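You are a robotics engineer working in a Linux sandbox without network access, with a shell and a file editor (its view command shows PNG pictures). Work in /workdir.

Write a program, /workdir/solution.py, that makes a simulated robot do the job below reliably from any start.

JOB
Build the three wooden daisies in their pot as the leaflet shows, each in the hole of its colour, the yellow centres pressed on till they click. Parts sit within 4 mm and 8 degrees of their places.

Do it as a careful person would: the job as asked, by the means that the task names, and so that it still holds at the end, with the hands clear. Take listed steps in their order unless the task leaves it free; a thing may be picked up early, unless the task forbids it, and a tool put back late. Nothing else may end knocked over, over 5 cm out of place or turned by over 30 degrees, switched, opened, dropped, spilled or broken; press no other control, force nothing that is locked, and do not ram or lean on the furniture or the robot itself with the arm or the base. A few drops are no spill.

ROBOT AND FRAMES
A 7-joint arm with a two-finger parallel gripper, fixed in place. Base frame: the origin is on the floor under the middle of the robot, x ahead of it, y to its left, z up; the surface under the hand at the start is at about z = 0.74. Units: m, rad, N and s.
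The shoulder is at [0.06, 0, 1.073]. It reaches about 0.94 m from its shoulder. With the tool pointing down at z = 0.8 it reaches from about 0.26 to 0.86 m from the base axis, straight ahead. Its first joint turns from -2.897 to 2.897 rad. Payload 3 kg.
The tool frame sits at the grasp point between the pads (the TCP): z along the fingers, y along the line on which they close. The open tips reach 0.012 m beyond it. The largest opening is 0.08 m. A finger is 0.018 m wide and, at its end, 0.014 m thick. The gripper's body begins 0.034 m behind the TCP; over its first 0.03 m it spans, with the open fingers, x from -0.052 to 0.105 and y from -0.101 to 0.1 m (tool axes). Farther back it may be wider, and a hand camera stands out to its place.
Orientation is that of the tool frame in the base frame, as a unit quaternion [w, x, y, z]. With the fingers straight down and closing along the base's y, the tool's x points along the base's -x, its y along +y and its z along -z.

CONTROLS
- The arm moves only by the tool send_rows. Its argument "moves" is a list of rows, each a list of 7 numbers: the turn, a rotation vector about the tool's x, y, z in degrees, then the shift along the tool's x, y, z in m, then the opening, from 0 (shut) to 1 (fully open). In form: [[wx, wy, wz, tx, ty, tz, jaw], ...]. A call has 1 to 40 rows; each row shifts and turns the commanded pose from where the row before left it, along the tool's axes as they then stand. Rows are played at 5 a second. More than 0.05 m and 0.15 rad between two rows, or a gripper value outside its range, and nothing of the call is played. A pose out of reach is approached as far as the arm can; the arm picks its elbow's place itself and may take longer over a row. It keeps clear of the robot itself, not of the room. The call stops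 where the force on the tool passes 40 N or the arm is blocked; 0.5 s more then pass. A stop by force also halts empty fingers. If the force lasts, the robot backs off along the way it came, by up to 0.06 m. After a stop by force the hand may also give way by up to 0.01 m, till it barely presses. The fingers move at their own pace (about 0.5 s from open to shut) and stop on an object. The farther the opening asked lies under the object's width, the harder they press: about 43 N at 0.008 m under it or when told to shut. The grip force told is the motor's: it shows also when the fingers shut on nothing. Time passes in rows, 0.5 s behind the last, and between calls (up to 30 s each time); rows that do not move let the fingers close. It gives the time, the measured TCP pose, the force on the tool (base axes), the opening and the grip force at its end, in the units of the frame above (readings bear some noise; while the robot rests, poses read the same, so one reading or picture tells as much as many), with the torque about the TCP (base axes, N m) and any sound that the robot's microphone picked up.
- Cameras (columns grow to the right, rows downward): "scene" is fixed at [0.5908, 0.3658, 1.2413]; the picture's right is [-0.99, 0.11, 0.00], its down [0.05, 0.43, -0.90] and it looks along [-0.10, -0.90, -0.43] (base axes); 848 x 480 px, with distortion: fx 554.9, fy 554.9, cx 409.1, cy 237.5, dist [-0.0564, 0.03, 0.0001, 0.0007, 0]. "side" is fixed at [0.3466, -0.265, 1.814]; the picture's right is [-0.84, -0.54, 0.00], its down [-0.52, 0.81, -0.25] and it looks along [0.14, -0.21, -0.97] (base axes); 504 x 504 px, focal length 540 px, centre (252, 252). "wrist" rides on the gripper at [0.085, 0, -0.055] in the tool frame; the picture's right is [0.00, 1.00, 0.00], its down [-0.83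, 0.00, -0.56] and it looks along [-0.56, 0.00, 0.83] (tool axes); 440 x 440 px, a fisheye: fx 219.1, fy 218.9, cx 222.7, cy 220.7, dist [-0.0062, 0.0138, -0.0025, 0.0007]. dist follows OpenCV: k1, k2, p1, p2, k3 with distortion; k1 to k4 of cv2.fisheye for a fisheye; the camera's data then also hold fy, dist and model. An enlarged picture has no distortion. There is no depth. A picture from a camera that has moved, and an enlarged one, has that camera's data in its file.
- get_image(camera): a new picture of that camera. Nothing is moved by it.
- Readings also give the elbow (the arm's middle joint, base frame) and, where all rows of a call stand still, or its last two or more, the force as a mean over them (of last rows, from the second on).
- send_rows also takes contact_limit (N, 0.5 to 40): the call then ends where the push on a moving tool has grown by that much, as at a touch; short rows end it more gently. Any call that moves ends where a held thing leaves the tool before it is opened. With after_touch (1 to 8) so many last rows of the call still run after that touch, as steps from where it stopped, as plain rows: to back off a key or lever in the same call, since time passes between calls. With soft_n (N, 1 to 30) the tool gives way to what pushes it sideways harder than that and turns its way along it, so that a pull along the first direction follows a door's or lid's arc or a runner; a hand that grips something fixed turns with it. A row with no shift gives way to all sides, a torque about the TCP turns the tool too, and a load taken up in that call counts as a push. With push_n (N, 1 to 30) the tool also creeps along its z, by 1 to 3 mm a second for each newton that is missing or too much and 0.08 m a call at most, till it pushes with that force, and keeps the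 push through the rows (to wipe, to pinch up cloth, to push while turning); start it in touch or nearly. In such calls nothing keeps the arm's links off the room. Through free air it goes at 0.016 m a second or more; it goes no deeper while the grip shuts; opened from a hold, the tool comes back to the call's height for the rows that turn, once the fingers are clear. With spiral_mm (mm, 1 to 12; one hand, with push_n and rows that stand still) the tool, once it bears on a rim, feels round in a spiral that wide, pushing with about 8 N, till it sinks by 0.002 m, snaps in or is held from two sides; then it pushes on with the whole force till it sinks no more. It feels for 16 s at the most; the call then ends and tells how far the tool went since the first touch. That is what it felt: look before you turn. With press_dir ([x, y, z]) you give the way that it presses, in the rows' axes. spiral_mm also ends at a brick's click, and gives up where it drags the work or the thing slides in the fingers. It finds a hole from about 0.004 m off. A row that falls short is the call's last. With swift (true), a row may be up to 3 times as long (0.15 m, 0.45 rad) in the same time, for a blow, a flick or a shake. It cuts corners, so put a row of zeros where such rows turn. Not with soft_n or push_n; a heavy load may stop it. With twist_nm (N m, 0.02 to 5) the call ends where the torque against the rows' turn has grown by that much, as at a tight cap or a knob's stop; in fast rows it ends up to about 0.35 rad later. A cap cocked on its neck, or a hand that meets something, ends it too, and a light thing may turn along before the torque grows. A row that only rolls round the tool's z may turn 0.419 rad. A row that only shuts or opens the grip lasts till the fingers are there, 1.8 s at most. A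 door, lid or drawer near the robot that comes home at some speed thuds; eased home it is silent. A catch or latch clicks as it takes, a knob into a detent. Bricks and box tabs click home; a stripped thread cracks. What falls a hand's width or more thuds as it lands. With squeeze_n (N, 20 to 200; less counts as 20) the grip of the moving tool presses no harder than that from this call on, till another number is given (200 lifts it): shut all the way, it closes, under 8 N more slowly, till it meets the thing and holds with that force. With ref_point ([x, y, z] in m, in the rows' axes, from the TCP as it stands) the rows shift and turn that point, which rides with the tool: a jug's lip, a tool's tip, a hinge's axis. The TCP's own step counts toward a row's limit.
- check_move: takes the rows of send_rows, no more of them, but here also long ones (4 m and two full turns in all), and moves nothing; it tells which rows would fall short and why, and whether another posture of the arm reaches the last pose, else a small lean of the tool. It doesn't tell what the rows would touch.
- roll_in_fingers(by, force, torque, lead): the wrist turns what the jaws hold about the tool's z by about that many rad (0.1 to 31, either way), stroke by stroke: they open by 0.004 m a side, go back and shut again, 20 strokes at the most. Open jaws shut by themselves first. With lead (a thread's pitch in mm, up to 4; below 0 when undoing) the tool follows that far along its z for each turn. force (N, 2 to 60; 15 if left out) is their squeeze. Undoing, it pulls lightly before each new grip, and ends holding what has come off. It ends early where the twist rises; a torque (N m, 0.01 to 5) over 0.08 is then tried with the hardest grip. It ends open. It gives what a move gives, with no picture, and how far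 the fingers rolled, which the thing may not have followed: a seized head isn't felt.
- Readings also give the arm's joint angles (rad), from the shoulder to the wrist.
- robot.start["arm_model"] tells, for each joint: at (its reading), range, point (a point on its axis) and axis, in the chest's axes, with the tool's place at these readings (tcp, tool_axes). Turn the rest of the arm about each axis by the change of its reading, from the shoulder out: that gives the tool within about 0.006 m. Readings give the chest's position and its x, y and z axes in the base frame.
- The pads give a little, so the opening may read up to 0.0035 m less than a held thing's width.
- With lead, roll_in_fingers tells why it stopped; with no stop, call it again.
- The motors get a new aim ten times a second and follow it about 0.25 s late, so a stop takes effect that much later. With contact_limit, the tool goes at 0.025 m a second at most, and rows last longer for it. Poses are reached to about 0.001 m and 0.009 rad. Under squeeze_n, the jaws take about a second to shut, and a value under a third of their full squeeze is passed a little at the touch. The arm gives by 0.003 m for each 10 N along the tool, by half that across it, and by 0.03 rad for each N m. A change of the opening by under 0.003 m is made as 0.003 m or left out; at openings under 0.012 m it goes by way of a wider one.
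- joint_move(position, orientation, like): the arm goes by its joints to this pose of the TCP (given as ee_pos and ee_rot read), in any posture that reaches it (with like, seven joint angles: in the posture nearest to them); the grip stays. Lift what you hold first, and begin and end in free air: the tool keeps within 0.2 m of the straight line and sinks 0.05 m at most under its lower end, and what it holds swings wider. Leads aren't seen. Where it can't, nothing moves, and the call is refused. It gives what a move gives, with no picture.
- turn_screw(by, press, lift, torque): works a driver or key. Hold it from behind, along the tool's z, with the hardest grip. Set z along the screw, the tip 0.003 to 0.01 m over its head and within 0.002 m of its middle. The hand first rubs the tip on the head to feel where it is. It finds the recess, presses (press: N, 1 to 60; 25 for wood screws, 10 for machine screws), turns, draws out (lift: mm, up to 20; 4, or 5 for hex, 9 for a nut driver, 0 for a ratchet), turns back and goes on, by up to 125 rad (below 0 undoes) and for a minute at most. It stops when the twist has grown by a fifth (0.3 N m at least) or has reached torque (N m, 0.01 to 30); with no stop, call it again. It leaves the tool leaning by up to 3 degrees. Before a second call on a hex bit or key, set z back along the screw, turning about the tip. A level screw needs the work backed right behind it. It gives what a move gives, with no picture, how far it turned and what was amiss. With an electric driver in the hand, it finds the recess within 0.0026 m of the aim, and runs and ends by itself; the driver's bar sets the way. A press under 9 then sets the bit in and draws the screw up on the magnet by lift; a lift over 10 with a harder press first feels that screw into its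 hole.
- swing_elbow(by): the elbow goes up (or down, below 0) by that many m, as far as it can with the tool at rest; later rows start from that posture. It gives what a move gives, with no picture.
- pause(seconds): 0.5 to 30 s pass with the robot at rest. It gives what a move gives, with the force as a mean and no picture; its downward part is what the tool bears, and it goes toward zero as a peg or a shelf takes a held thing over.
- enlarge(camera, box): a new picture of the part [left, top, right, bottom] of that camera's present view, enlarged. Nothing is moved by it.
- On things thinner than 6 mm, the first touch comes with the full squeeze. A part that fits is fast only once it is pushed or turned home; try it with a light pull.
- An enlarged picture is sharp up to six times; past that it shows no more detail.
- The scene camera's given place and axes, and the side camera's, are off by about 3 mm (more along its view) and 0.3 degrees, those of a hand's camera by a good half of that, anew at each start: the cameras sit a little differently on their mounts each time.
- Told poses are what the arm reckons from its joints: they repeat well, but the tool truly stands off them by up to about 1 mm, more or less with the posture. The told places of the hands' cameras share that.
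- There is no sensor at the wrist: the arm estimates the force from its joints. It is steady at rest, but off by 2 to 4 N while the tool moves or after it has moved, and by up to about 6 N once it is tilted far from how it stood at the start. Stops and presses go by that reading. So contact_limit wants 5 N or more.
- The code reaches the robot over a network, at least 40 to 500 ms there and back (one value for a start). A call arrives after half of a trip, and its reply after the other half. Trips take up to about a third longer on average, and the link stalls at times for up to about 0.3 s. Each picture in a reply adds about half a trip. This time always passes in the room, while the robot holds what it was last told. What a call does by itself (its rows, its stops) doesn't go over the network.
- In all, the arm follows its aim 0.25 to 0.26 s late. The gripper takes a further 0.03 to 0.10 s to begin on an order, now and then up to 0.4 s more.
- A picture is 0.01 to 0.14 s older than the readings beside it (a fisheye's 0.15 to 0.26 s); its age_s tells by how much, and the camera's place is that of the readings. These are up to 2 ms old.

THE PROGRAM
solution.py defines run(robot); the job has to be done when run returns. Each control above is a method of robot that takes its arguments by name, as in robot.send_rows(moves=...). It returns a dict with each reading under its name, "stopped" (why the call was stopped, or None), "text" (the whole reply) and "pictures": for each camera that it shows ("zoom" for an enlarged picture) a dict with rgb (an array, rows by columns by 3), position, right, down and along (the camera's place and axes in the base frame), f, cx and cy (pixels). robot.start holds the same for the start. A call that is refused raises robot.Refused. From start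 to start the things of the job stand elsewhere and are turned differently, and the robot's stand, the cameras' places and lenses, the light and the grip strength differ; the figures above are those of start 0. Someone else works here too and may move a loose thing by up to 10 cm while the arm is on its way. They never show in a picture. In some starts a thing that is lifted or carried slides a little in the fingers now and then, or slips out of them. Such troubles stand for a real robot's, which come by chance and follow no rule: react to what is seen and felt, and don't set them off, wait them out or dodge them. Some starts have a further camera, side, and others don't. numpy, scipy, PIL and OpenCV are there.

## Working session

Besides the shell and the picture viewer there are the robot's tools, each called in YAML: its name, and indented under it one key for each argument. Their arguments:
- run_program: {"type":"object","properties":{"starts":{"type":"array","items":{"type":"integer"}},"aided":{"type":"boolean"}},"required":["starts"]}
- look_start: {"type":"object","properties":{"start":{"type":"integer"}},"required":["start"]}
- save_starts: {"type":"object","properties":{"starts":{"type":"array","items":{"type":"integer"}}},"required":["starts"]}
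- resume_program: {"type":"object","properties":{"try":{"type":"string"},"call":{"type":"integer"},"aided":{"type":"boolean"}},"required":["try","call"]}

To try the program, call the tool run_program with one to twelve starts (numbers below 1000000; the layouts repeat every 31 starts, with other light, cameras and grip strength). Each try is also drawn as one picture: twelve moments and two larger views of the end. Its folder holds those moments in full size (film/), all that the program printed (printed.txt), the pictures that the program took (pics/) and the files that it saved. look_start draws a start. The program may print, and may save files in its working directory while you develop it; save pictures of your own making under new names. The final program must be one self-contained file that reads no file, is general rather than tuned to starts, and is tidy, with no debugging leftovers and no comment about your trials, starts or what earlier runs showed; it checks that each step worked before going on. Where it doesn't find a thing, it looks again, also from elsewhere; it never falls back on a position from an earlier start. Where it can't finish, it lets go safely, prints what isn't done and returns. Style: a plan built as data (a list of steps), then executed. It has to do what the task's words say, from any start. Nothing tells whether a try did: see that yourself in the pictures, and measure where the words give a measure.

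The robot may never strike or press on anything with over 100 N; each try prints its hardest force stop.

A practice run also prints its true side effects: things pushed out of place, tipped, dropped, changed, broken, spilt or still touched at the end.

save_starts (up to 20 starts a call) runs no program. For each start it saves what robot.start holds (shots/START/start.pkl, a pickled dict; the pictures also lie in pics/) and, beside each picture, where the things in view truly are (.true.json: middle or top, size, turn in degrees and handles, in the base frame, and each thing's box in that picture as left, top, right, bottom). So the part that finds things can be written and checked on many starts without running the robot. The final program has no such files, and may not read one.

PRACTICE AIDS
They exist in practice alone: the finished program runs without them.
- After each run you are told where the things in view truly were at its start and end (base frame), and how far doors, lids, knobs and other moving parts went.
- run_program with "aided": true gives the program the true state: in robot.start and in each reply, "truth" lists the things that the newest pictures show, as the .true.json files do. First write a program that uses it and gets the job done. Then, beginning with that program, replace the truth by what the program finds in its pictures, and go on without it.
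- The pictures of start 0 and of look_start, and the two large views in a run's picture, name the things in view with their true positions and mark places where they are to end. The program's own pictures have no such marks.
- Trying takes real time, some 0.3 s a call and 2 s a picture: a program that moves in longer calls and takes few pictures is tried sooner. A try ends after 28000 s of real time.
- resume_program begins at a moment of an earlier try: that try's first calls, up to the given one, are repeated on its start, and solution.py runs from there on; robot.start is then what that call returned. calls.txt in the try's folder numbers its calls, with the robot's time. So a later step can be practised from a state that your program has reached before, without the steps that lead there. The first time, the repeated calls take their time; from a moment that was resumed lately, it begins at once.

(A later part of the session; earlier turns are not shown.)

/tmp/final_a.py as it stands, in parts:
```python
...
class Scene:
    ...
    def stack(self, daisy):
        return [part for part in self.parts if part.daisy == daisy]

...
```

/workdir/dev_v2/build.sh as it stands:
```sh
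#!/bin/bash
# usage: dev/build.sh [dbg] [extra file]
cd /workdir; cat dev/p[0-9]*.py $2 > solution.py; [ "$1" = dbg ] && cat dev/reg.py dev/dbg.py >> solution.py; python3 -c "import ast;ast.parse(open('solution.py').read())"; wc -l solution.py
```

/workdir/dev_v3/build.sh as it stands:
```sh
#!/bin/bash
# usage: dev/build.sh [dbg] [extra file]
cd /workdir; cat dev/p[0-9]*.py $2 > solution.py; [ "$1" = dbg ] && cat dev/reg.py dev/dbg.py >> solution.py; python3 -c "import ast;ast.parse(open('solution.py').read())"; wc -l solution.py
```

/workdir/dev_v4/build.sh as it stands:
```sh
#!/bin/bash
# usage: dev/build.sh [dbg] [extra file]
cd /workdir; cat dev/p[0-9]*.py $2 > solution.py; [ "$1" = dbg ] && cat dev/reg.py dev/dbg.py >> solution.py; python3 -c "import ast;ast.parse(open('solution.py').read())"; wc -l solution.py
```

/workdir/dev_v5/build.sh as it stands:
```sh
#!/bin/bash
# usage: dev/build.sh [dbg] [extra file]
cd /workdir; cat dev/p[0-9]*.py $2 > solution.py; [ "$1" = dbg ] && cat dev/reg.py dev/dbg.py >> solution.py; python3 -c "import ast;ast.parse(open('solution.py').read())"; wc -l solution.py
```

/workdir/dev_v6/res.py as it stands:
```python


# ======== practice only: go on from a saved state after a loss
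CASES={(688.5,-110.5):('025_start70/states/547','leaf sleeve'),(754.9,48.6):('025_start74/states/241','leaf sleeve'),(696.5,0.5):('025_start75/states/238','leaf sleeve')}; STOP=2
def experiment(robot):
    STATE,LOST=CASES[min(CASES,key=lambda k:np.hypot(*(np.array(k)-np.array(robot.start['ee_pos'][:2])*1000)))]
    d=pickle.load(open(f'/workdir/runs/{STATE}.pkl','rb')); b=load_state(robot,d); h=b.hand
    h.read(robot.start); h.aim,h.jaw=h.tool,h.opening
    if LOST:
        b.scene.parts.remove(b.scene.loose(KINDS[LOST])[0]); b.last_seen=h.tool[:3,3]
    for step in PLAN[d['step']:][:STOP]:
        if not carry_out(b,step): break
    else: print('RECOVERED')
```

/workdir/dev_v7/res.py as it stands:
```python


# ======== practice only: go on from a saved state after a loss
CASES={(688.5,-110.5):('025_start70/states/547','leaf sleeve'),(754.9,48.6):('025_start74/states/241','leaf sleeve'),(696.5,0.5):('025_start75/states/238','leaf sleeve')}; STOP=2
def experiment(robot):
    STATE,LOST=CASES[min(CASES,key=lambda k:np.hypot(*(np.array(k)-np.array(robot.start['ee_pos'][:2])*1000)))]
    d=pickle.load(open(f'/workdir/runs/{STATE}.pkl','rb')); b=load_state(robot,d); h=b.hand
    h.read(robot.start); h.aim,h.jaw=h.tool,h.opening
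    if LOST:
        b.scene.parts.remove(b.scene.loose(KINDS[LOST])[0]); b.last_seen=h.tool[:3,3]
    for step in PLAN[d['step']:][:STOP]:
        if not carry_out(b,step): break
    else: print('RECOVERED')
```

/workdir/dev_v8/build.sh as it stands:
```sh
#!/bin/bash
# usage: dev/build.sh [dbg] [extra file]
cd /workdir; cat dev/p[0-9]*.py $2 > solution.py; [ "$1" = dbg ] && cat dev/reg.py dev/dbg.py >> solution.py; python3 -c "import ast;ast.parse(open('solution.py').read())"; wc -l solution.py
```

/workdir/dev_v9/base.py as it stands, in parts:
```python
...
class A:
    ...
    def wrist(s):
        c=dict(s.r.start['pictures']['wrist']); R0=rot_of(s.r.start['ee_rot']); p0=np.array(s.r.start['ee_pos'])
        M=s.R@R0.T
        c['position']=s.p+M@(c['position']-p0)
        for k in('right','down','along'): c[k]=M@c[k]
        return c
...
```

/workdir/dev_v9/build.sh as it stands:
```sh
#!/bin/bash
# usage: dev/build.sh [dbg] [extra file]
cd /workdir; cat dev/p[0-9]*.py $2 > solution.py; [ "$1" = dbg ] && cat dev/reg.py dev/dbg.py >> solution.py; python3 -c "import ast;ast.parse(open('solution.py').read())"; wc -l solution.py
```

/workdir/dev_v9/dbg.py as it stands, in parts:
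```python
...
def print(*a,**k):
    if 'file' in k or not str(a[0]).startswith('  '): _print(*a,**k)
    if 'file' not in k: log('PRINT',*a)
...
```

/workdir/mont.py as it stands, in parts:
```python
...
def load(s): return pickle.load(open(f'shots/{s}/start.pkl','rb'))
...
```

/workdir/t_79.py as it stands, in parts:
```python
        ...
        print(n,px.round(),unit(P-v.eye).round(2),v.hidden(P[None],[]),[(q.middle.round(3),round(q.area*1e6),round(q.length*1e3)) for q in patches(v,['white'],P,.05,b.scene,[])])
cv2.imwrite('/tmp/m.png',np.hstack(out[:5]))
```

```bash
cd /workdir && dev/build.sh dbg; tail -60 runs/036_start27/calls.txt | tr '\n' ';'
```

```text
2444 solution.py
435 559.1 s send_rows;436 560.1 s send_rows;437 561.1 s send_rows;438 562.5 s send_rows;439 562.6 s enlarge;440 564.1 s send_rows;441 565.3 s send_rows;442 566.7 s send_rows;443 568.6 s send_rows;444 569.6 s send_rows;445 570.4 s send_rows;446 572.3 s send_rows;447 576.0 s send_rows;448 576.1 s enlarge;449 576.3 s get_image;450 578.0 s send_rows;451 579.0 s send_rows;452 580.0 s send_rows;453 581.8 s send_rows;454 581.8 s enlarge;455 584.1 s send_rows;456 585.7 s send_rows;457 586.7 s send_rows;458 588.1 s send_rows;459 588.2 s enlarge;460 590.2 s send_rows;461 592.7 s send_rows;462 592.8 s enlarge;463 592.9 s get_image;464 594.6 s send_rows;465 595.6 s send_rows;466 596.6 s send_rows;467 598.4 s send_rows;468 598.5 s enlarge;469 603.2 s send_rows;470 603.3 s enlarge;471 605.0 s send_rows;472 605.1 s enlarge;473 605.3 s enlarge;474 606.9 s send_rows;475 608.3 s send_rows;476 609.3 s send_rows;477 610.3 s send_rows;478 611.7 s send_rows;479 611.8 s enlarge;480 613.5 s send_rows;481 616.6 s send_rows;482 618.0 s send_rows;483 619.8 s send_rows;484 620.8 s send_rows;485 621.6 s send_rows;486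 624.6 s send_rows;487 624.7 s enlarge;488 624.9 s enlarge;489 625.0 s enlarge;490 627.7 s send_rows;491 627.8 s enlarge;492 628.0 s enlarge;493 628.1 s enlarge;494 631.2 s send_rows;
```

run_program:
  starts: [27,23,24]
  aided: true

```text
start 27: the program ran to its end; ended at 703 s after 542 calls; force stops 0; side effects: none; picture: runs/037_start27/film.png
truly, at the start (base frame, m): short stem middle [0.75, 0.12, 0.804], turned -90.0 degrees; leaf sleeve middle [0.651, 0.082, 0.762], turned -86.0 degrees; large blue bloom middle [0.767, -0.162, 0.756], turned -161.0 degrees; medium stem middle [0.75, 0.19, 0.818], turned -90.0 degrees; leaf sleeve middle [0.742, 0.048, 0.762], turned -49.0 degrees; large pink bloom middle [0.654, -0.338, 0.756], turned 83.0 degrees; small white bloom middle [0.635, -0.19, 0.759], turned -90.0 degrees; long stem middle [0.75, 0.26, 0.833], turned -90.0 degrees; leaf sleeve middle [0.68, 0.344, 0.762], turned -74.0 degrees; large white bloom middle [0.765, -0.365, 0.756], turned -91.0 degrees; small pink bloom middle [0.635, -0.275, 0.759], turned -90.0 degrees; daisy centre middle [0.557, -0.153, 0.756], turned 89.0 degrees; daisy centre middle [0.45, 0.222, 0.749], turned 36.0 degrees; daisy centre middle [0.5, 0.251, 0.756], turned 153.0 degrees
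truly, at the end (base frame, m): short stem middle [0.61, -0.065, 0.832], turned 180.0 degrees; leaf sleeve middle [0.61, -0.064, 0.818], turned 90.0 degrees; large blue bloom middle [0.61, -0.064, 0.867], turned -126.0 degrees; medium stem middle [0.61, 0.006, 0.846], turned 180.0 degrees; leaf sleeve middle [0.67, -0.03, 0.818], turned -150.0 degrees; large pink bloom middle [0.61, 0.006, 0.887], turned 54.0 degrees; small white bloom middle [0.61, 0.006, 0.898], turned -180.0 degrees; long stem middle [0.67, -0.03, 0.861], turned -30.0 degrees; leaf sleeve middle [0.61, 0.006, 0.818], turned 149.0 degrees; large white bloom middle [0.67, -0.03, 0.917], turned -161.0 degrees; small pink bloom middle [0.67, -0.03, 0.928], turned -89.0 degrees; daisy centre middle [0.61, -0.065, 0.882], turned -122.0 degrees; daisy centre middle [0.67, -0.03, 0.94], turned -102.0 degrees; daisy centre middle [0.61, 0.006, 0.91], turned 104.0 degrees; daisy pot middle [0.63, -0.03, 0.777], turned -90.0 degrees; daisy work board middle [0.65, -0.03, 0.756], turned -90.0 degrees
mount the leaf sleeve of the blue daisy: the leaf sleeve has slid in the fingers
mount the leaf sleeve of the blue daisy: the leaf sleeve has to be taken another way
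mount the leaf sleeve of the white daisy: the leaf sleeve is not where it was
The three daisies are built.

start 23: the program ran to its end; ended at 692 s after 463 calls; force stops 0; side effects: none; picture: runs/037_start23/film.png
truly, at the start (base frame, m): short stem middle [0.8, 0.17, 0.804], turned -90.0 degrees; leaf sleeve middle [0.813, 0.037, 0.762], turned -51.0 degrees; large blue bloom middle [0.796, -0.038, 0.756], turned 67.0 degrees; medium stem middle [0.8, 0.24, 0.818], turned -90.0 degrees; leaf sleeve middle [0.761, 0.131, 0.762], turned 98.0 degrees; large pink bloom middle [0.78, -0.215, 0.756], turned -90.0 degrees; small white bloom middle [0.685, -0.14, 0.759], turned -90.0 degrees; long stem middle [0.8, 0.31, 0.833], turned -90.0 degrees; leaf sleeve middle [0.817, 0.351, 0.762], turned -178.0 degrees; large white bloom middle [0.757, -0.341, 0.756], turned 162.0 degrees; small pink bloom middle [0.685, -0.225, 0.759], turned -90.0 degrees; daisy centre middle [0.605, -0.115, 0.756], turned 131.0 degrees; daisy centre middle [0.607, 0.397, 0.756], turned 135.0 degrees; daisy centre middle [0.52, 0.283, 0.747], turned 59.0 degrees; daisy pot middle [0.68, 0.02, 0.777], turned -90.0 degrees; daisy work board middle [0.7, 0.02, 0.756], turned -90.0 degrees
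truly, at the end (base frame, m): short stem middle [0.66, -0.015, 0.832], turned -105.0 degrees; leaf sleeve middle [0.66, -0.015, 0.818], turned 90.0 degrees; large blue bloom middle [0.66, -0.015, 0.867], turned 54.0 degrees; medium stem middle [0.66, 0.055, 0.846], turned 180.0 degrees; leaf sleeve middle [0.66, 0.055, 0.818], turned 150.0 degrees; large pink bloom middle [0.66, 0.055, 0.887], turned -54.0 degrees; small white bloom middle [0.66, 0.055, 0.898], turned -45.0 degrees; long stem middle [0.72, 0.021, 0.861], turned 165.0 degrees; leaf sleeve middle [0.72, 0.02, 0.818], turned 30.0 degrees; large white bloom middle [0.72, 0.02, 0.917], turned -162.0 degrees; small pink bloom middle [0.721, 0.021, 0.928], turned -45.0 degrees; daisy centre middle [0.66, 0.055, 0.91], turned 136.0 degrees; daisy centre middle [0.66, -0.015, 0.882], turned -120.0 degrees; daisy centre middle [0.721, 0.021, 0.94], turned 102.0 degrees; daisy pot middle [0.68, 0.02, 0.777], turned -90.0 degrees; daisy work board middle [0.7, 0.02, 0.756], turned -90.0 degrees
The three daisies are built.

start 24: the program ran to its end; ended at 699 s after 517 calls; force stops 0; side effects: none; picture: runs/037_start24/film.png
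truly, at the start (base frame, m): short stem middle [0.8, 0.17, 0.804], turned -90.0 degrees; leaf sleeve middle [0.788, 0.034, 0.762], turned -20.0 degrees; large blue bloom middle [0.807, -0.09, 0.756], turned 166.0 degrees; medium stem middle [0.8, 0.24, 0.818], turned -90.0 degrees; leaf sleeve middle [0.689, 0.227, 0.762], turned -25.0 degrees; large pink bloom middle [0.78, -0.215, 0.756], turned -90.0 degrees; small white bloom middle [0.685, -0.14, 0.759], turned -90.0 degrees; long stem middle [0.8, 0.31, 0.833], turned -90.0 degrees; leaf sleeve middle [0.798, 0.36, 0.762], turned 20.0 degrees; large white bloom middle [0.822, -0.304, 0.756], turned 99.0 degrees; small pink bloom middle [0.685, -0.225, 0.759], turned -90.0 degrees; daisy centre middle [0.632, -0.11, 0.756], turned -101.0 degrees; daisy centre middle [0.61, 0.316, 0.756], turned -73.0 degrees; daisy centre middle [0.605, 0.357, 0.756], turned 69.0 degrees; daisy pot middle [0.68, 0.02, 0.777], turned -90.0 degrees; daisy work board middle [0.7, 0.02, 0.756], turned -90.0 degrees
truly, at the end (base frame, m): short stem middle [0.66, -0.015, 0.832], turned -105.0 degrees; leaf sleeve middle [0.72, 0.02, 0.818], turned 29.0 degrees; large blue bloom middle [0.66, -0.015, 0.867], turned 162.0 degrees; medium stem middle [0.66, 0.055, 0.846], turned -105.0 degrees; leaf sleeve middle [0.659, -0.015, 0.818], turned -91.0 degrees; large pink bloom middle [0.66, 0.055, 0.887], turned -90.0 degrees; small white bloom middle [0.66, 0.055, 0.898], turned -45.0 degrees; long stem middle [0.72, 0.02, 0.861], turned 165.0 degrees; leaf sleeve middle [0.66, 0.056, 0.818], turned -29.0 degrees; large white bloom middle [0.719, 0.02, 0.917], turned 18.0 degrees; small pink bloom middle [0.719, 0.02, 0.928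], turned -45.0 degrees; daisy centre middle [0.719, 0.02, 0.94], turned -88.0 degrees; daisy centre middle [0.66, 0.055, 0.91], turned -116.0 degrees; daisy centre middle [0.66, -0.015, 0.882], turned -178.0 degrees; daisy pot middle [0.68, 0.02, 0.777], turned -90.0 degrees; daisy work board middle [0.7, 0.02, 0.756], turned -90.0 degrees
The three daisies are built.
```

```bash
cd /workdir && python3 - <<'EOF'
import json,glob,numpy as np,cv2
fs=sorted(glob.glob('runs/036_start27/pics/*_zoom.json'))
p=np.array([0.67,-0.031,0.93]); out=[]
for f in fs:
    n=int(f.split('/')[-1][:3])
    if n<370: continue
    j=json.load(open(f)); im=cv2.imread(f.replace('.json','.png'))
    d=p-np.array(j['position']); z=d@j['along']; u=j['cx']+j['f']*(d@j['right'])/z; v=j['cy']+j['f']*(d@j['down'])/z
    if z>0 and 20<u<im.shape[1]-20 and 20<v<im.shape[0]-20:
        # rectify onto the plane z=.932
        g=np.arange(-.035,.035,.00025); X,Y=np.meshgrid(g,g); P=np.stack([p[0]-Y,p[1]-X,np.full_like(X,.932)],-1)-np.array(j['position'])
        Z=P@j['along']; U=j['cx']+j['f']*(P@j['right'])/Z; V=j['cy']+j['f']*(P@j['down'])/Z
        r=cv2.remap(im,U.astype('f'),V.astype('f'),cv2.INTER_LINEAR); cv2.putText(r,str(n),(4,20),0,.7,(0,255,255),2)
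        cv2.line(r,(140,0),(140,280),(0,0,0),1); out.append(r)
print(len(out))
while len(out)%5: out.append(np.zeros_like(out[0]))
cv2.imwrite('/tmp/m.png',np.vstack([np.hstack(out[i:i+5]) for i in range(0,len(out),5)]))
EOF
```

```text
10
```

View /tmp/m.png

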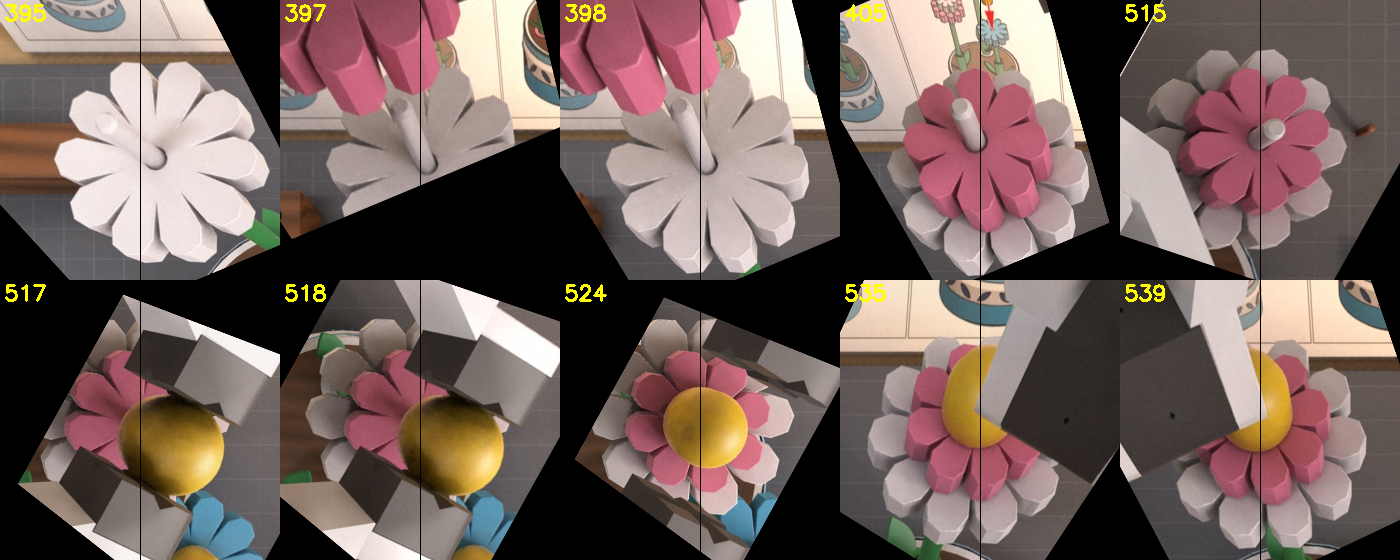

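```bash
cd /workdir && ls runs/036_start27/pics | grep png | tail -52 | tr '\n' ' '; echo; sed -n 355,436p runs/036_start27/calls.txt | tr '\n' ';'; echo; cat runs/036_start27/pics/405_zoom.json; ls runs/036_start27/film; cat dev/res.py
```

```text
328_zoom.png 329_wrist.png 338_zoom.png 341_zoom.png 344_zoom.png 345_zoom.png 359_zoom.png 362_zoom.png 363_wrist.png 369_zoom.png 371_zoom.png 373_zoom.png 374_zoom.png 382_zoom.png 387_zoom.png 388_wrist.png 393_zoom.png 395_zoom.png 397_zoom.png 398_zoom.png 405_zoom.png 408_zoom.png 409_wrist.png 420_zoom.png 423_zoom.png 425_zoom.png 426_zoom.png 439_zoom.png 455_zoom.png 456_wrist.png 463_zoom.png 465_zoom.png 467_zoom.png 468_zoom.png 483_zoom.png 492_zoom.png 493_wrist.png 498_zoom.png 504_zoom.png 507_zoom.png 508_wrist.png 513_zoom.png 515_zoom.png 517_zoom.png 518_zoom.png 524_zoom.png 533_zoom.png 534_zoom.png 535_zoom.png 537_zoom.png 538_zoom.png 539_zoom.png 
355 461.5 s enlarge;356 463.0 s send_rows;357 463.1 s enlarge;358 463.5 s enlarge;359 465.5 s send_rows;360 467.1 s send_rows;361 468.5 s send_rows;362 469.8 s send_rows;363 471.2 s send_rows;364 471.3 s enlarge;365 476.5 s send_rows;366 480.8 s send_rows;367 481.0 s enlarge;368 481.1 s get_image;369 483.0 s send_rows;370 483.8 s send_rows;371 484.6 s send_rows;372 485.4 s send_rows;373 486.2 s send_rows;374 487.0 s send_rows;375 487.8 s send_rows;376 488.6 s send_rows;377 489.6 s send_rows;378 491.4 s send_rows;379 491.5 s enlarge;380 499.6 s send_rows;381 499.7 s enlarge;382 501.2 s send_rows;383 501.3 s enlarge;384 501.5 s enlarge;385 503.5 s send_rows;386 504.3 s send_rows;387 505.1 s send_rows;388 505.9 s send_rows;389 506.6 s send_rows;390 507.4 s send_rows;391 508.2 s send_rows;392 509.0 s send_rows;393 510.6 s send_rows;394 511.5 s send_rows;395 512.5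 s send_rows;396 513.9 s send_rows;397 514.0 s enlarge;398 515.5 s send_rows;399 516.6 s send_rows;400 518.0 s send_rows;401 518.8 s send_rows;402 519.6 s send_rows;403 520.4 s send_rows;404 521.2 s send_rows;405 522.0 s send_rows;406 523.7 s send_rows;407 524.7 s send_rows;408 525.5 s send_rows;409 528.9 s swing_elbow;410 529.9 s send_rows;411 534.2 s send_rows;412 534.3 s enlarge;413 534.5 s get_image;414 536.4 s send_rows;415 537.2 s send_rows;416 538.0 s send_rows;417 538.8 s send_rows;418 539.8 s send_rows;419 541.6 s send_rows;420 541.7 s enlarge;421 547.4 s send_rows;422 547.5 s enlarge;423 549.3 s send_rows;424 549.4 s enlarge;425 549.6 s enlarge;426 551.4 s send_rows;427 552.2 s send_rows;428 553.0 s send_rows;429 553.7 s send_rows;430 554.5 s send_rows;431 555.3 s send_rows;432 556.1 s send_rows;433 556.9 s send_rows;434 557.7 s send_rows;435 559.1 s send_rows;436 560.1 s send_rows;
{"position": [0.5911, -0.0636, 1.0227], "right": [-0.3859, 0.9225, 0.0003], "down": [0.7608, 0.3181, 0.5657], "along": [0.5218, 0.2186, -0.8246], "f": 1012.0, "cx": 213.2, "cy": 65.1, "age_s": 0.162}00_0s.png
01_22s.png
02_70s.png
03_95s.png
04_121s.png
05_154s.png
06_203s.png
07_260s.png
08_324s.png
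09_400s.png
10_529s.png
11_631s.png


# ======== practice only: go on from a saved state
def experiment(robot):
    d=pickle.load(open('/workdir/runs/030_start103/states/240.pkl','rb')); b=load_state(robot,d); h=b.hand
    h.read(robot.start); h.aim,h.jaw=h.tool,h.opening; b.misspin=0
    for step in PLAN[d['step']:]:
        if not carry_out(b,step): break
    else: print('RECOVERED')
```

```bash
cd /workdir && cat > /tmp/probe.py <<'EOF'
import numpy as np
def run(robot):
    s=robot.start
    print({k:s[k] for k in s if k in('clock','ee_pos','ee_rot','ft_force','opening','stopped')})
EOF
cp /tmp/probe.py solution.py
```

```text
(no output)
```

resume_program:
  try: "036_start27"
  call: 408
  aided: true

```text
start 27: the program ran to its end; ended at 526 s after 0 calls; force stops 0; side effects: none; picture: runs/038_start27/film.png
truly, at the start (base frame, m): short stem middle [0.75, 0.12, 0.804], turned -90.0 degrees; leaf sleeve middle [0.651, 0.082, 0.762], turned -86.0 degrees; large blue bloom middle [0.767, -0.162, 0.756], turned -161.0 degrees; medium stem middle [0.75, 0.19, 0.818], turned -90.0 degrees; leaf sleeve middle [0.742, 0.048, 0.762], turned -49.0 degrees; large pink bloom middle [0.654, -0.338, 0.756], turned 83.0 degrees; small white bloom middle [0.635, -0.19, 0.759], turned -90.0 degrees; long stem middle [0.75, 0.26, 0.833], turned -90.0 degrees; leaf sleeve middle [0.68, 0.344, 0.762], turned -74.0 degrees; large white bloom middle [0.765, -0.365, 0.756], turned -91.0 degrees; small pink bloom middle [0.635, -0.275, 0.759], turned -90.0 degrees; daisy centre middle [0.557, -0.153, 0.756], turned 89.0 degrees; daisy centre middle [0.45, 0.222, 0.749], turned 36.0 degrees; daisy centre middle [0.5, 0.251, 0.756], turned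 153.0 degrees
truly, at the end (base frame, m): short stem middle [0.61, -0.065, 0.832], turned -180.0 degrees; leaf sleeve middle [0.61, 0.004, 0.818], turned -32.0 degrees; large blue bloom middle [0.61, -0.065, 0.867], turned -126.0 degrees; medium stem middle [0.61, 0.005, 0.846], turned -165.0 degrees; leaf sleeve middle [0.671, -0.03, 0.818], turned 30.0 degrees; large pink bloom middle [0.61, 0.005, 0.887], turned 55.0 degrees; small white bloom middle [0.61, 0.005, 0.898], turned -45.0 degrees; long stem middle [0.67, -0.03, 0.861], turned 180.0 degrees; leaf sleeve middle [0.61, -0.065, 0.818], turned -90.0 degrees; large white bloom middle [0.67, -0.03, 0.917], turned -162.0 degrees; small pink bloom middle [0.67, -0.03, 0.928], turned -90.0 degrees; daisy centre middle [0.61, -0.065, 0.882], turned -121.0 degrees; daisy centre middle [0.45, 0.222, 0.749], turned 36.0 degrees; daisy centre middle [0.5, 0.251, 0.756], turned 153.0 degrees; daisy pot middle [0.63, -0.03, 0.777], turned -90.0 degrees; daisy work board middle [0.65, -0.03, 0.756], turned -90.0 degrees
{'stopped': None, 'clock': 525.5, 'ee_pos': [0.6102, -0.0656, 0.9238], 'ee_rot': [-0.001, 1.0, -0.002, 0.0], 'ft_force': [-0.1, -0.4, -2.9], 'opening': 0.0}
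```

resume_program:
  try: "036_start27"
  call: 421
  aided: true

```text
start 27: the program ran to its end; ended at 547 s after 0 calls; force stops 0; side effects: dai centre2 is still touched; picture: runs/039_start27/film.png
truly, at the start (base frame, m): short stem middle [0.75, 0.12, 0.804], turned -90.0 degrees; leaf sleeve middle [0.651, 0.082, 0.762], turned -86.0 degrees; large blue bloom middle [0.767, -0.162, 0.756], turned -161.0 degrees; medium stem middle [0.75, 0.19, 0.818], turned -90.0 degrees; leaf sleeve middle [0.742, 0.048, 0.762], turned -49.0 degrees; large pink bloom middle [0.654, -0.338, 0.756], turned 83.0 degrees; small white bloom middle [0.635, -0.19, 0.759], turned -90.0 degrees; long stem middle [0.75, 0.26, 0.833], turned -90.0 degrees; leaf sleeve middle [0.68, 0.344, 0.762], turned -74.0 degrees; large white bloom middle [0.765, -0.365, 0.756], turned -91.0 degrees; small pink bloom middle [0.635, -0.275, 0.759], turned -90.0 degrees; daisy centre middle [0.557, -0.153, 0.756], turned 89.0 degrees; daisy centre middle [0.45, 0.222, 0.749], turned 36.0 degrees; daisy centre middle [0.5, 0.251, 0.756], turned 153.0 degrees
truly, at the end (base frame, m): short stem middle [0.61, -0.065, 0.832], turned -180.0 degrees; leaf sleeve middle [0.61, 0.004, 0.818], turned -32.0 degrees; large blue bloom middle [0.61, -0.065, 0.867], turned -126.0 degrees; medium stem middle [0.61, 0.005, 0.846], turned -165.0 degrees; leaf sleeve middle [0.671, -0.03, 0.818], turned 30.0 degrees; large pink bloom middle [0.61, 0.005, 0.887], turned 55.0 degrees; small white bloom middle [0.61, 0.005, 0.898], turned -45.0 degrees; long stem middle [0.67, -0.03, 0.861], turned 180.0 degrees; leaf sleeve middle [0.61, -0.065, 0.818], turned -90.0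 degrees; large white bloom middle [0.67, -0.03, 0.917], turned -162.0 degrees; small pink bloom middle [0.67, -0.03, 0.928], turned -90.0 degrees; daisy centre middle [0.61, -0.065, 0.882], turned -121.0 degrees; daisy centre middle [0.45, 0.222, 0.749], turned 36.0 degrees; daisy centre middle [0.635, -0.039, 0.95], turned 105.0 degrees; daisy pot middle [0.63, -0.03, 0.777], turned -90.0 degrees; daisy work board middle [0.65, -0.03, 0.756], turned -90.0 degrees
{'stopped': None, 'clock': 547.4, 'ee_pos': [0.6344, -0.0389, 0.9556], 'ee_rot': [-0.001, -0.26, 0.965, -0.001], 'ft_force': [0.8, -0.5, -0.5], 'opening': 0.0165}
```

resume_program:
  try: "036_start27"
  call: 446
  aided: true

```text
start 27: the program ran to its end; ended at 572 s after 0 calls; force stops 0; side effects: none; picture: runs/040_start27/film.png
truly, at the start (base frame, m): short stem middle [0.75, 0.12, 0.804], turned -90.0 degrees; leaf sleeve middle [0.651, 0.082, 0.762], turned -86.0 degrees; large blue bloom middle [0.767, -0.162, 0.756], turned -161.0 degrees; medium stem middle [0.75, 0.19, 0.818], turned -90.0 degrees; leaf sleeve middle [0.742, 0.048, 0.762], turned -49.0 degrees; large pink bloom middle [0.654, -0.338, 0.756], turned 83.0 degrees; small white bloom middle [0.635, -0.19, 0.759], turned -90.0 degrees; long stem middle [0.75, 0.26, 0.833], turned -90.0 degrees; leaf sleeve middle [0.68, 0.344, 0.762], turned -74.0 degrees; large white bloom middle [0.765, -0.365, 0.756], turned -91.0 degrees; small pink bloom middle [0.635, -0.275, 0.759], turned -90.0 degrees; daisy centre middle [0.557, -0.153, 0.756], turned 89.0 degrees; daisy centre middle [0.45, 0.222, 0.749], turned 36.0 degrees; daisy centre middle [0.5, 0.251, 0.756], turned 153.0 degrees
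truly, at the end (base frame, m): short stem middle [0.61, -0.065, 0.832], turned -180.0 degrees; leaf sleeve middle [0.61, 0.004, 0.818], turned -32.0 degrees; large blue bloom middle [0.61, -0.065, 0.867], turned -126.0 degrees; medium stem middle [0.61, 0.005, 0.846], turned -165.0 degrees; leaf sleeve middle [0.671, -0.03, 0.818], turned 30.0 degrees; large pink bloom middle [0.61, 0.005, 0.887], turned 55.0 degrees; small white bloom middle [0.61, 0.005, 0.898], turned -45.0 degrees; long stem middle [0.67, -0.03, 0.861], turned -178.0 degrees; leaf sleeve middle [0.61, -0.065, 0.818], turned -90.0 degrees; large white bloom middle [0.671, -0.031, 0.917], turned -161.0 degrees; small pink bloom middle [0.671, -0.031, 0.928], turned -33.0 degrees; daisy centre middle [0.61, -0.065, 0.882], turned -121.0 degrees; daisy centre middle [0.45, 0.222, 0.749], turned 36.0 degrees; daisy centre middle [0.61, 0.005, 0.91], turned 105.0 degrees; daisy pot middle [0.63, -0.03, 0.777], turned -90.0 degrees; daisy work board middle [0.65, -0.03, 0.756], turned -90.0 degrees
{'stopped': None, 'clock': 572.3, 'ee_pos': [0.6096, 0.0049, 0.9535], 'ee_rot': [0.001, -0.261, 0.965, 0.001], 'ft_force': [1.5, 1.2, -2.0], 'opening': 0.028}
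```

resume_program:
  try: "036_start27"
  call: 439
  aided: true

```text
start 27: the program ran to its end; ended at 563 s after 0 calls; force stops 0; side effects: none; picture: runs/041_start27/film.png
truly, at the start (base frame, m): short stem middle [0.75, 0.12, 0.804], turned -90.0 degrees; leaf sleeve middle [0.651, 0.082, 0.762], turned -86.0 degrees; large blue bloom middle [0.767, -0.162, 0.756], turned -161.0 degrees; medium stem middle [0.75, 0.19, 0.818], turned -90.0 degrees; leaf sleeve middle [0.742, 0.048, 0.762], turned -49.0 degrees; large pink bloom middle [0.654, -0.338, 0.756], turned 83.0 degrees; small white bloom middle [0.635, -0.19, 0.759], turned -90.0 degrees; long stem middle [0.75, 0.26, 0.833], turned -90.0 degrees; leaf sleeve middle [0.68, 0.344, 0.762], turned -74.0 degrees; large white bloom middle [0.765, -0.365, 0.756], turned -91.0 degrees; small pink bloom middle [0.635, -0.275, 0.759], turned -90.0 degrees; daisy centre middle [0.557, -0.153, 0.756], turned 89.0 degrees; daisy centre middle [0.45, 0.222, 0.749], turned 36.0 degrees; daisy centre middle [0.5, 0.251, 0.756], turned 153.0 degrees
truly, at the end (base frame, m): short stem middle [0.61, -0.065, 0.832], turned -180.0 degrees; leaf sleeve middle [0.61, 0.004, 0.818], turned -32.0 degrees; large blue bloom middle [0.61, -0.065, 0.867], turned -126.0 degrees; medium stem middle [0.61, 0.005, 0.846], turned -165.0 degrees; leaf sleeve middle [0.671, -0.03, 0.818], turned 30.0 degrees; large pink bloom middle [0.61, 0.005, 0.887], turned 55.0 degrees; small white bloom middle [0.61, 0.005, 0.898], turned -45.0 degrees; long stem middle [0.67, -0.03, 0.861], turned 180.0 degrees; leaf sleeve middle [0.61, -0.065, 0.818], turned -90.0 degrees; large white bloom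 middle [0.67, -0.031, 0.917], turned -162.0 degrees; small pink bloom middle [0.67, -0.03, 0.928], turned -90.0 degrees; daisy centre middle [0.61, -0.065, 0.882], turned -121.0 degrees; daisy centre middle [0.45, 0.222, 0.749], turned 36.0 degrees; daisy centre middle [0.61, 0.005, 0.911], turned 105.0 degrees; daisy pot middle [0.63, -0.03, 0.777], turned -90.0 degrees; daisy work board middle [0.65, -0.03, 0.756], turned -90.0 degrees
{'stopped': None, 'clock': 562.6, 'ee_pos': [0.6098, 0.0044, 0.9472], 'ee_rot': [0.004, -0.261, 0.965, -0.002], 'ft_force': [0.9, 1.0, -1.5], 'opening': 0.0266}
```

resume_program:
  try: "036_start27"
  call: 442
  aided: true

```text
start 27: the program ran to its end; ended at 567 s after 0 calls; force stops 0; side effects: none; picture: runs/042_start27/film.png
truly, at the start (base frame, m): short stem middle [0.75, 0.12, 0.804], turned -90.0 degrees; leaf sleeve middle [0.651, 0.082, 0.762], turned -86.0 degrees; large blue bloom middle [0.767, -0.162, 0.756], turned -161.0 degrees; medium stem middle [0.75, 0.19, 0.818], turned -90.0 degrees; leaf sleeve middle [0.742, 0.048, 0.762], turned -49.0 degrees; large pink bloom middle [0.654, -0.338, 0.756], turned 83.0 degrees; small white bloom middle [0.635, -0.19, 0.759], turned -90.0 degrees; long stem middle [0.75, 0.26, 0.833], turned -90.0 degrees; leaf sleeve middle [0.68, 0.344, 0.762], turned -74.0 degrees; large white bloom middle [0.765, -0.365, 0.756], turned -91.0 degrees; small pink bloom middle [0.635, -0.275, 0.759], turned -90.0 degrees; daisy centre middle [0.557, -0.153, 0.756], turned 89.0 degrees; daisy centre middle [0.45, 0.222, 0.749], turned 36.0 degrees; daisy centre middle [0.5, 0.251, 0.756], turned 153.0 degrees
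truly, at the end (base frame, m): short stem middle [0.61, -0.065, 0.832], turned -180.0 degrees; leaf sleeve middle [0.61, 0.004, 0.818], turned -32.0 degrees; large blue bloom middle [0.61, -0.065, 0.867], turned -126.0 degrees; medium stem middle [0.61, 0.005, 0.846], turned -165.0 degrees; leaf sleeve middle [0.671, -0.03, 0.818], turned 30.0 degrees; large pink bloom middle [0.61, 0.005, 0.887], turned 55.0 degrees; small white bloom middle [0.61, 0.005, 0.898], turned -45.0 degrees; long stem middle [0.67, -0.03, 0.861], turned 180.0 degrees; leaf sleeve middle [0.61, -0.065, 0.818], turned -90.0 degrees; large white bloom middle [0.67, -0.031, 0.917], turned -162.0 degrees; small pink bloom middle [0.67, -0.03, 0.928], turned -90.0 degrees; daisy centre middle [0.61, -0.065, 0.882], turned -121.0 degrees; daisy centre middle [0.45, 0.222, 0.749], turned 36.0 degrees; daisy centre middle [0.61, 0.005, 0.911], turned 105.0 degrees; daisy pot middle [0.63, -0.03, 0.777], turned -90.0 degrees; daisy work board middle [0.65, -0.03, 0.756], turned -90.0 degrees
{'stopped': None, 'clock': 566.7, 'ee_pos': [0.6105, 0.0051, 0.9347], 'ee_rot': [0.001, -0.257, 0.966, 0.001], 'ft_force': [0.6, -1.2, 1.3], 'opening': 0.0}
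```

resume_program:
  try: "036_start27"
  call: 443
  aided: true

```text
start 27: the program ran to its end; ended at 569 s after 0 calls; force stops 0; side effects: dai centre2 is still touched; picture: runs/043_start27/film.png
truly, at the start (base frame, m): short stem middle [0.75, 0.12, 0.804], turned -90.0 degrees; leaf sleeve middle [0.651, 0.082, 0.762], turned -86.0 degrees; large blue bloom middle [0.767, -0.162, 0.756], turned -161.0 degrees; medium stem middle [0.75, 0.19, 0.818], turned -90.0 degrees; leaf sleeve middle [0.742, 0.048, 0.762], turned -49.0 degrees; large pink bloom middle [0.654, -0.338, 0.756], turned 83.0 degrees; small white bloom middle [0.635, -0.19, 0.759], turned -90.0 degrees; long stem middle [0.75, 0.26, 0.833], turned -90.0 degrees; leaf sleeve middle [0.68, 0.344, 0.762], turned -74.0 degrees; large white bloom middle [0.765, -0.365, 0.756], turned -91.0 degrees; small pink bloom middle [0.635, -0.275, 0.759], turned -90.0 degrees; daisy centre middle [0.557, -0.153, 0.756], turned 89.0 degrees; daisy centre middle [0.45, 0.222, 0.749], turned 36.0 degrees; daisy centre middle [0.5, 0.251, 0.756], turned 153.0 degrees
truly, at the end (base frame, m): short stem middle [0.61, -0.065, 0.832], turned -180.0 degrees; leaf sleeve middle [0.61, 0.004, 0.818], turned -32.0 degrees; large blue bloom middle [0.61, -0.065, 0.867], turned -126.0 degrees; medium stem middle [0.609, 0.004, 0.845], turned -165.0 degrees; leaf sleeve middle [0.671, -0.03, 0.818], turned 30.0 degrees; large pink bloom middle [0.609, 0.005, 0.886], turned 55.0 degrees; small white bloom middle [0.609, 0.004, 0.897], turned -45.0 degrees; long stem middle [0.67, -0.03, 0.862], turned -178.0 degrees; leaf sleeve middle [0.61, -0.065, 0.818], turned -90.0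 degrees; large white bloom middle [0.67, -0.031, 0.918], turned -163.0 degrees; small pink bloom middle [0.67, -0.03, 0.931], turned -60.0 degrees; daisy centre middle [0.61, -0.065, 0.882], turned -121.0 degrees; daisy centre middle [0.45, 0.222, 0.749], turned 36.0 degrees; daisy centre middle [0.608, 0.004, 0.909], turned 105.0 degrees; daisy pot middle [0.63, -0.03, 0.777], turned -90.0 degrees; daisy work board middle [0.65, -0.03, 0.756], turned -90.0 degrees
{'stopped': "stopped in row 5: the force on the tool changed by as much as was asked; the commanded pose now lies on the row's line, as far along as the tool got", 'clock': 568.6, 'ee_pos': [0.6096, 0.0048, 0.9286], 'ee_rot': [0.001, -0.257, 0.966, 0.001], 'ft_force': [-0.4, -0.3, 4.0], 'opening': 0.0}
```

```bash
cd /workdir; grep -n "measure_spin\|'align'" dev/*.py | grep -v "^dev/e\|^dev/t"; ls runs/037_start27/states | sort -n | tail -12 | tr '\n' ' '; grep "=== STEP" runs/037_start27/log.txt | tail -12
```

```text
dev/p6_job.py:570:            self.measure_spin(sleeve)
dev/p6_job.py:645:    def measure_spin(self, part):
dev/p6_job.py:669:            self.measure_spin(part)
dev/p6_job.py:806:      for action in ('mount', 'align')),
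dev/p6_job.py:808:    *(Step('align', part, daisy) for part, daisy in LEAVES),
dev/p6_job.py:837:    askew = [str(Step('align', part.kind.name, part.daisy)) for part in builder.scene.parts
318.pkl 349.pkl 371.pkl 392.pkl 421.pkl 443.pkl 456.pkl 477.pkl 483.pkl 527.pkl 533.pkl 541.pkl [  797 c421] === STEP align the small pink bloom of the white daisy
[  797 c421] === STEP mount the yellow centre of the blue daisy
[  846 c443] === STEP press the yellow centre of the blue daisy
[  867 c456] === STEP mount the yellow centre of the pink daisy
[  911 c477] === STEP press the yellow centre of the pink daisy
[  925 c483] === STEP mount the yellow centre of the white daisy
[  986 c527] === STEP press the yellow centre of the white daisy
[  999 c533] === STEP align the leaf sleeve of the blue daisy
[  999 c533] === STEP align the leaf sleeve of the pink daisy
[  999 c533] === STEP align the leaf sleeve of the white daisy
[  999 c533] === STEP inspect
[ 1008 c541] === STEP withdraw
```

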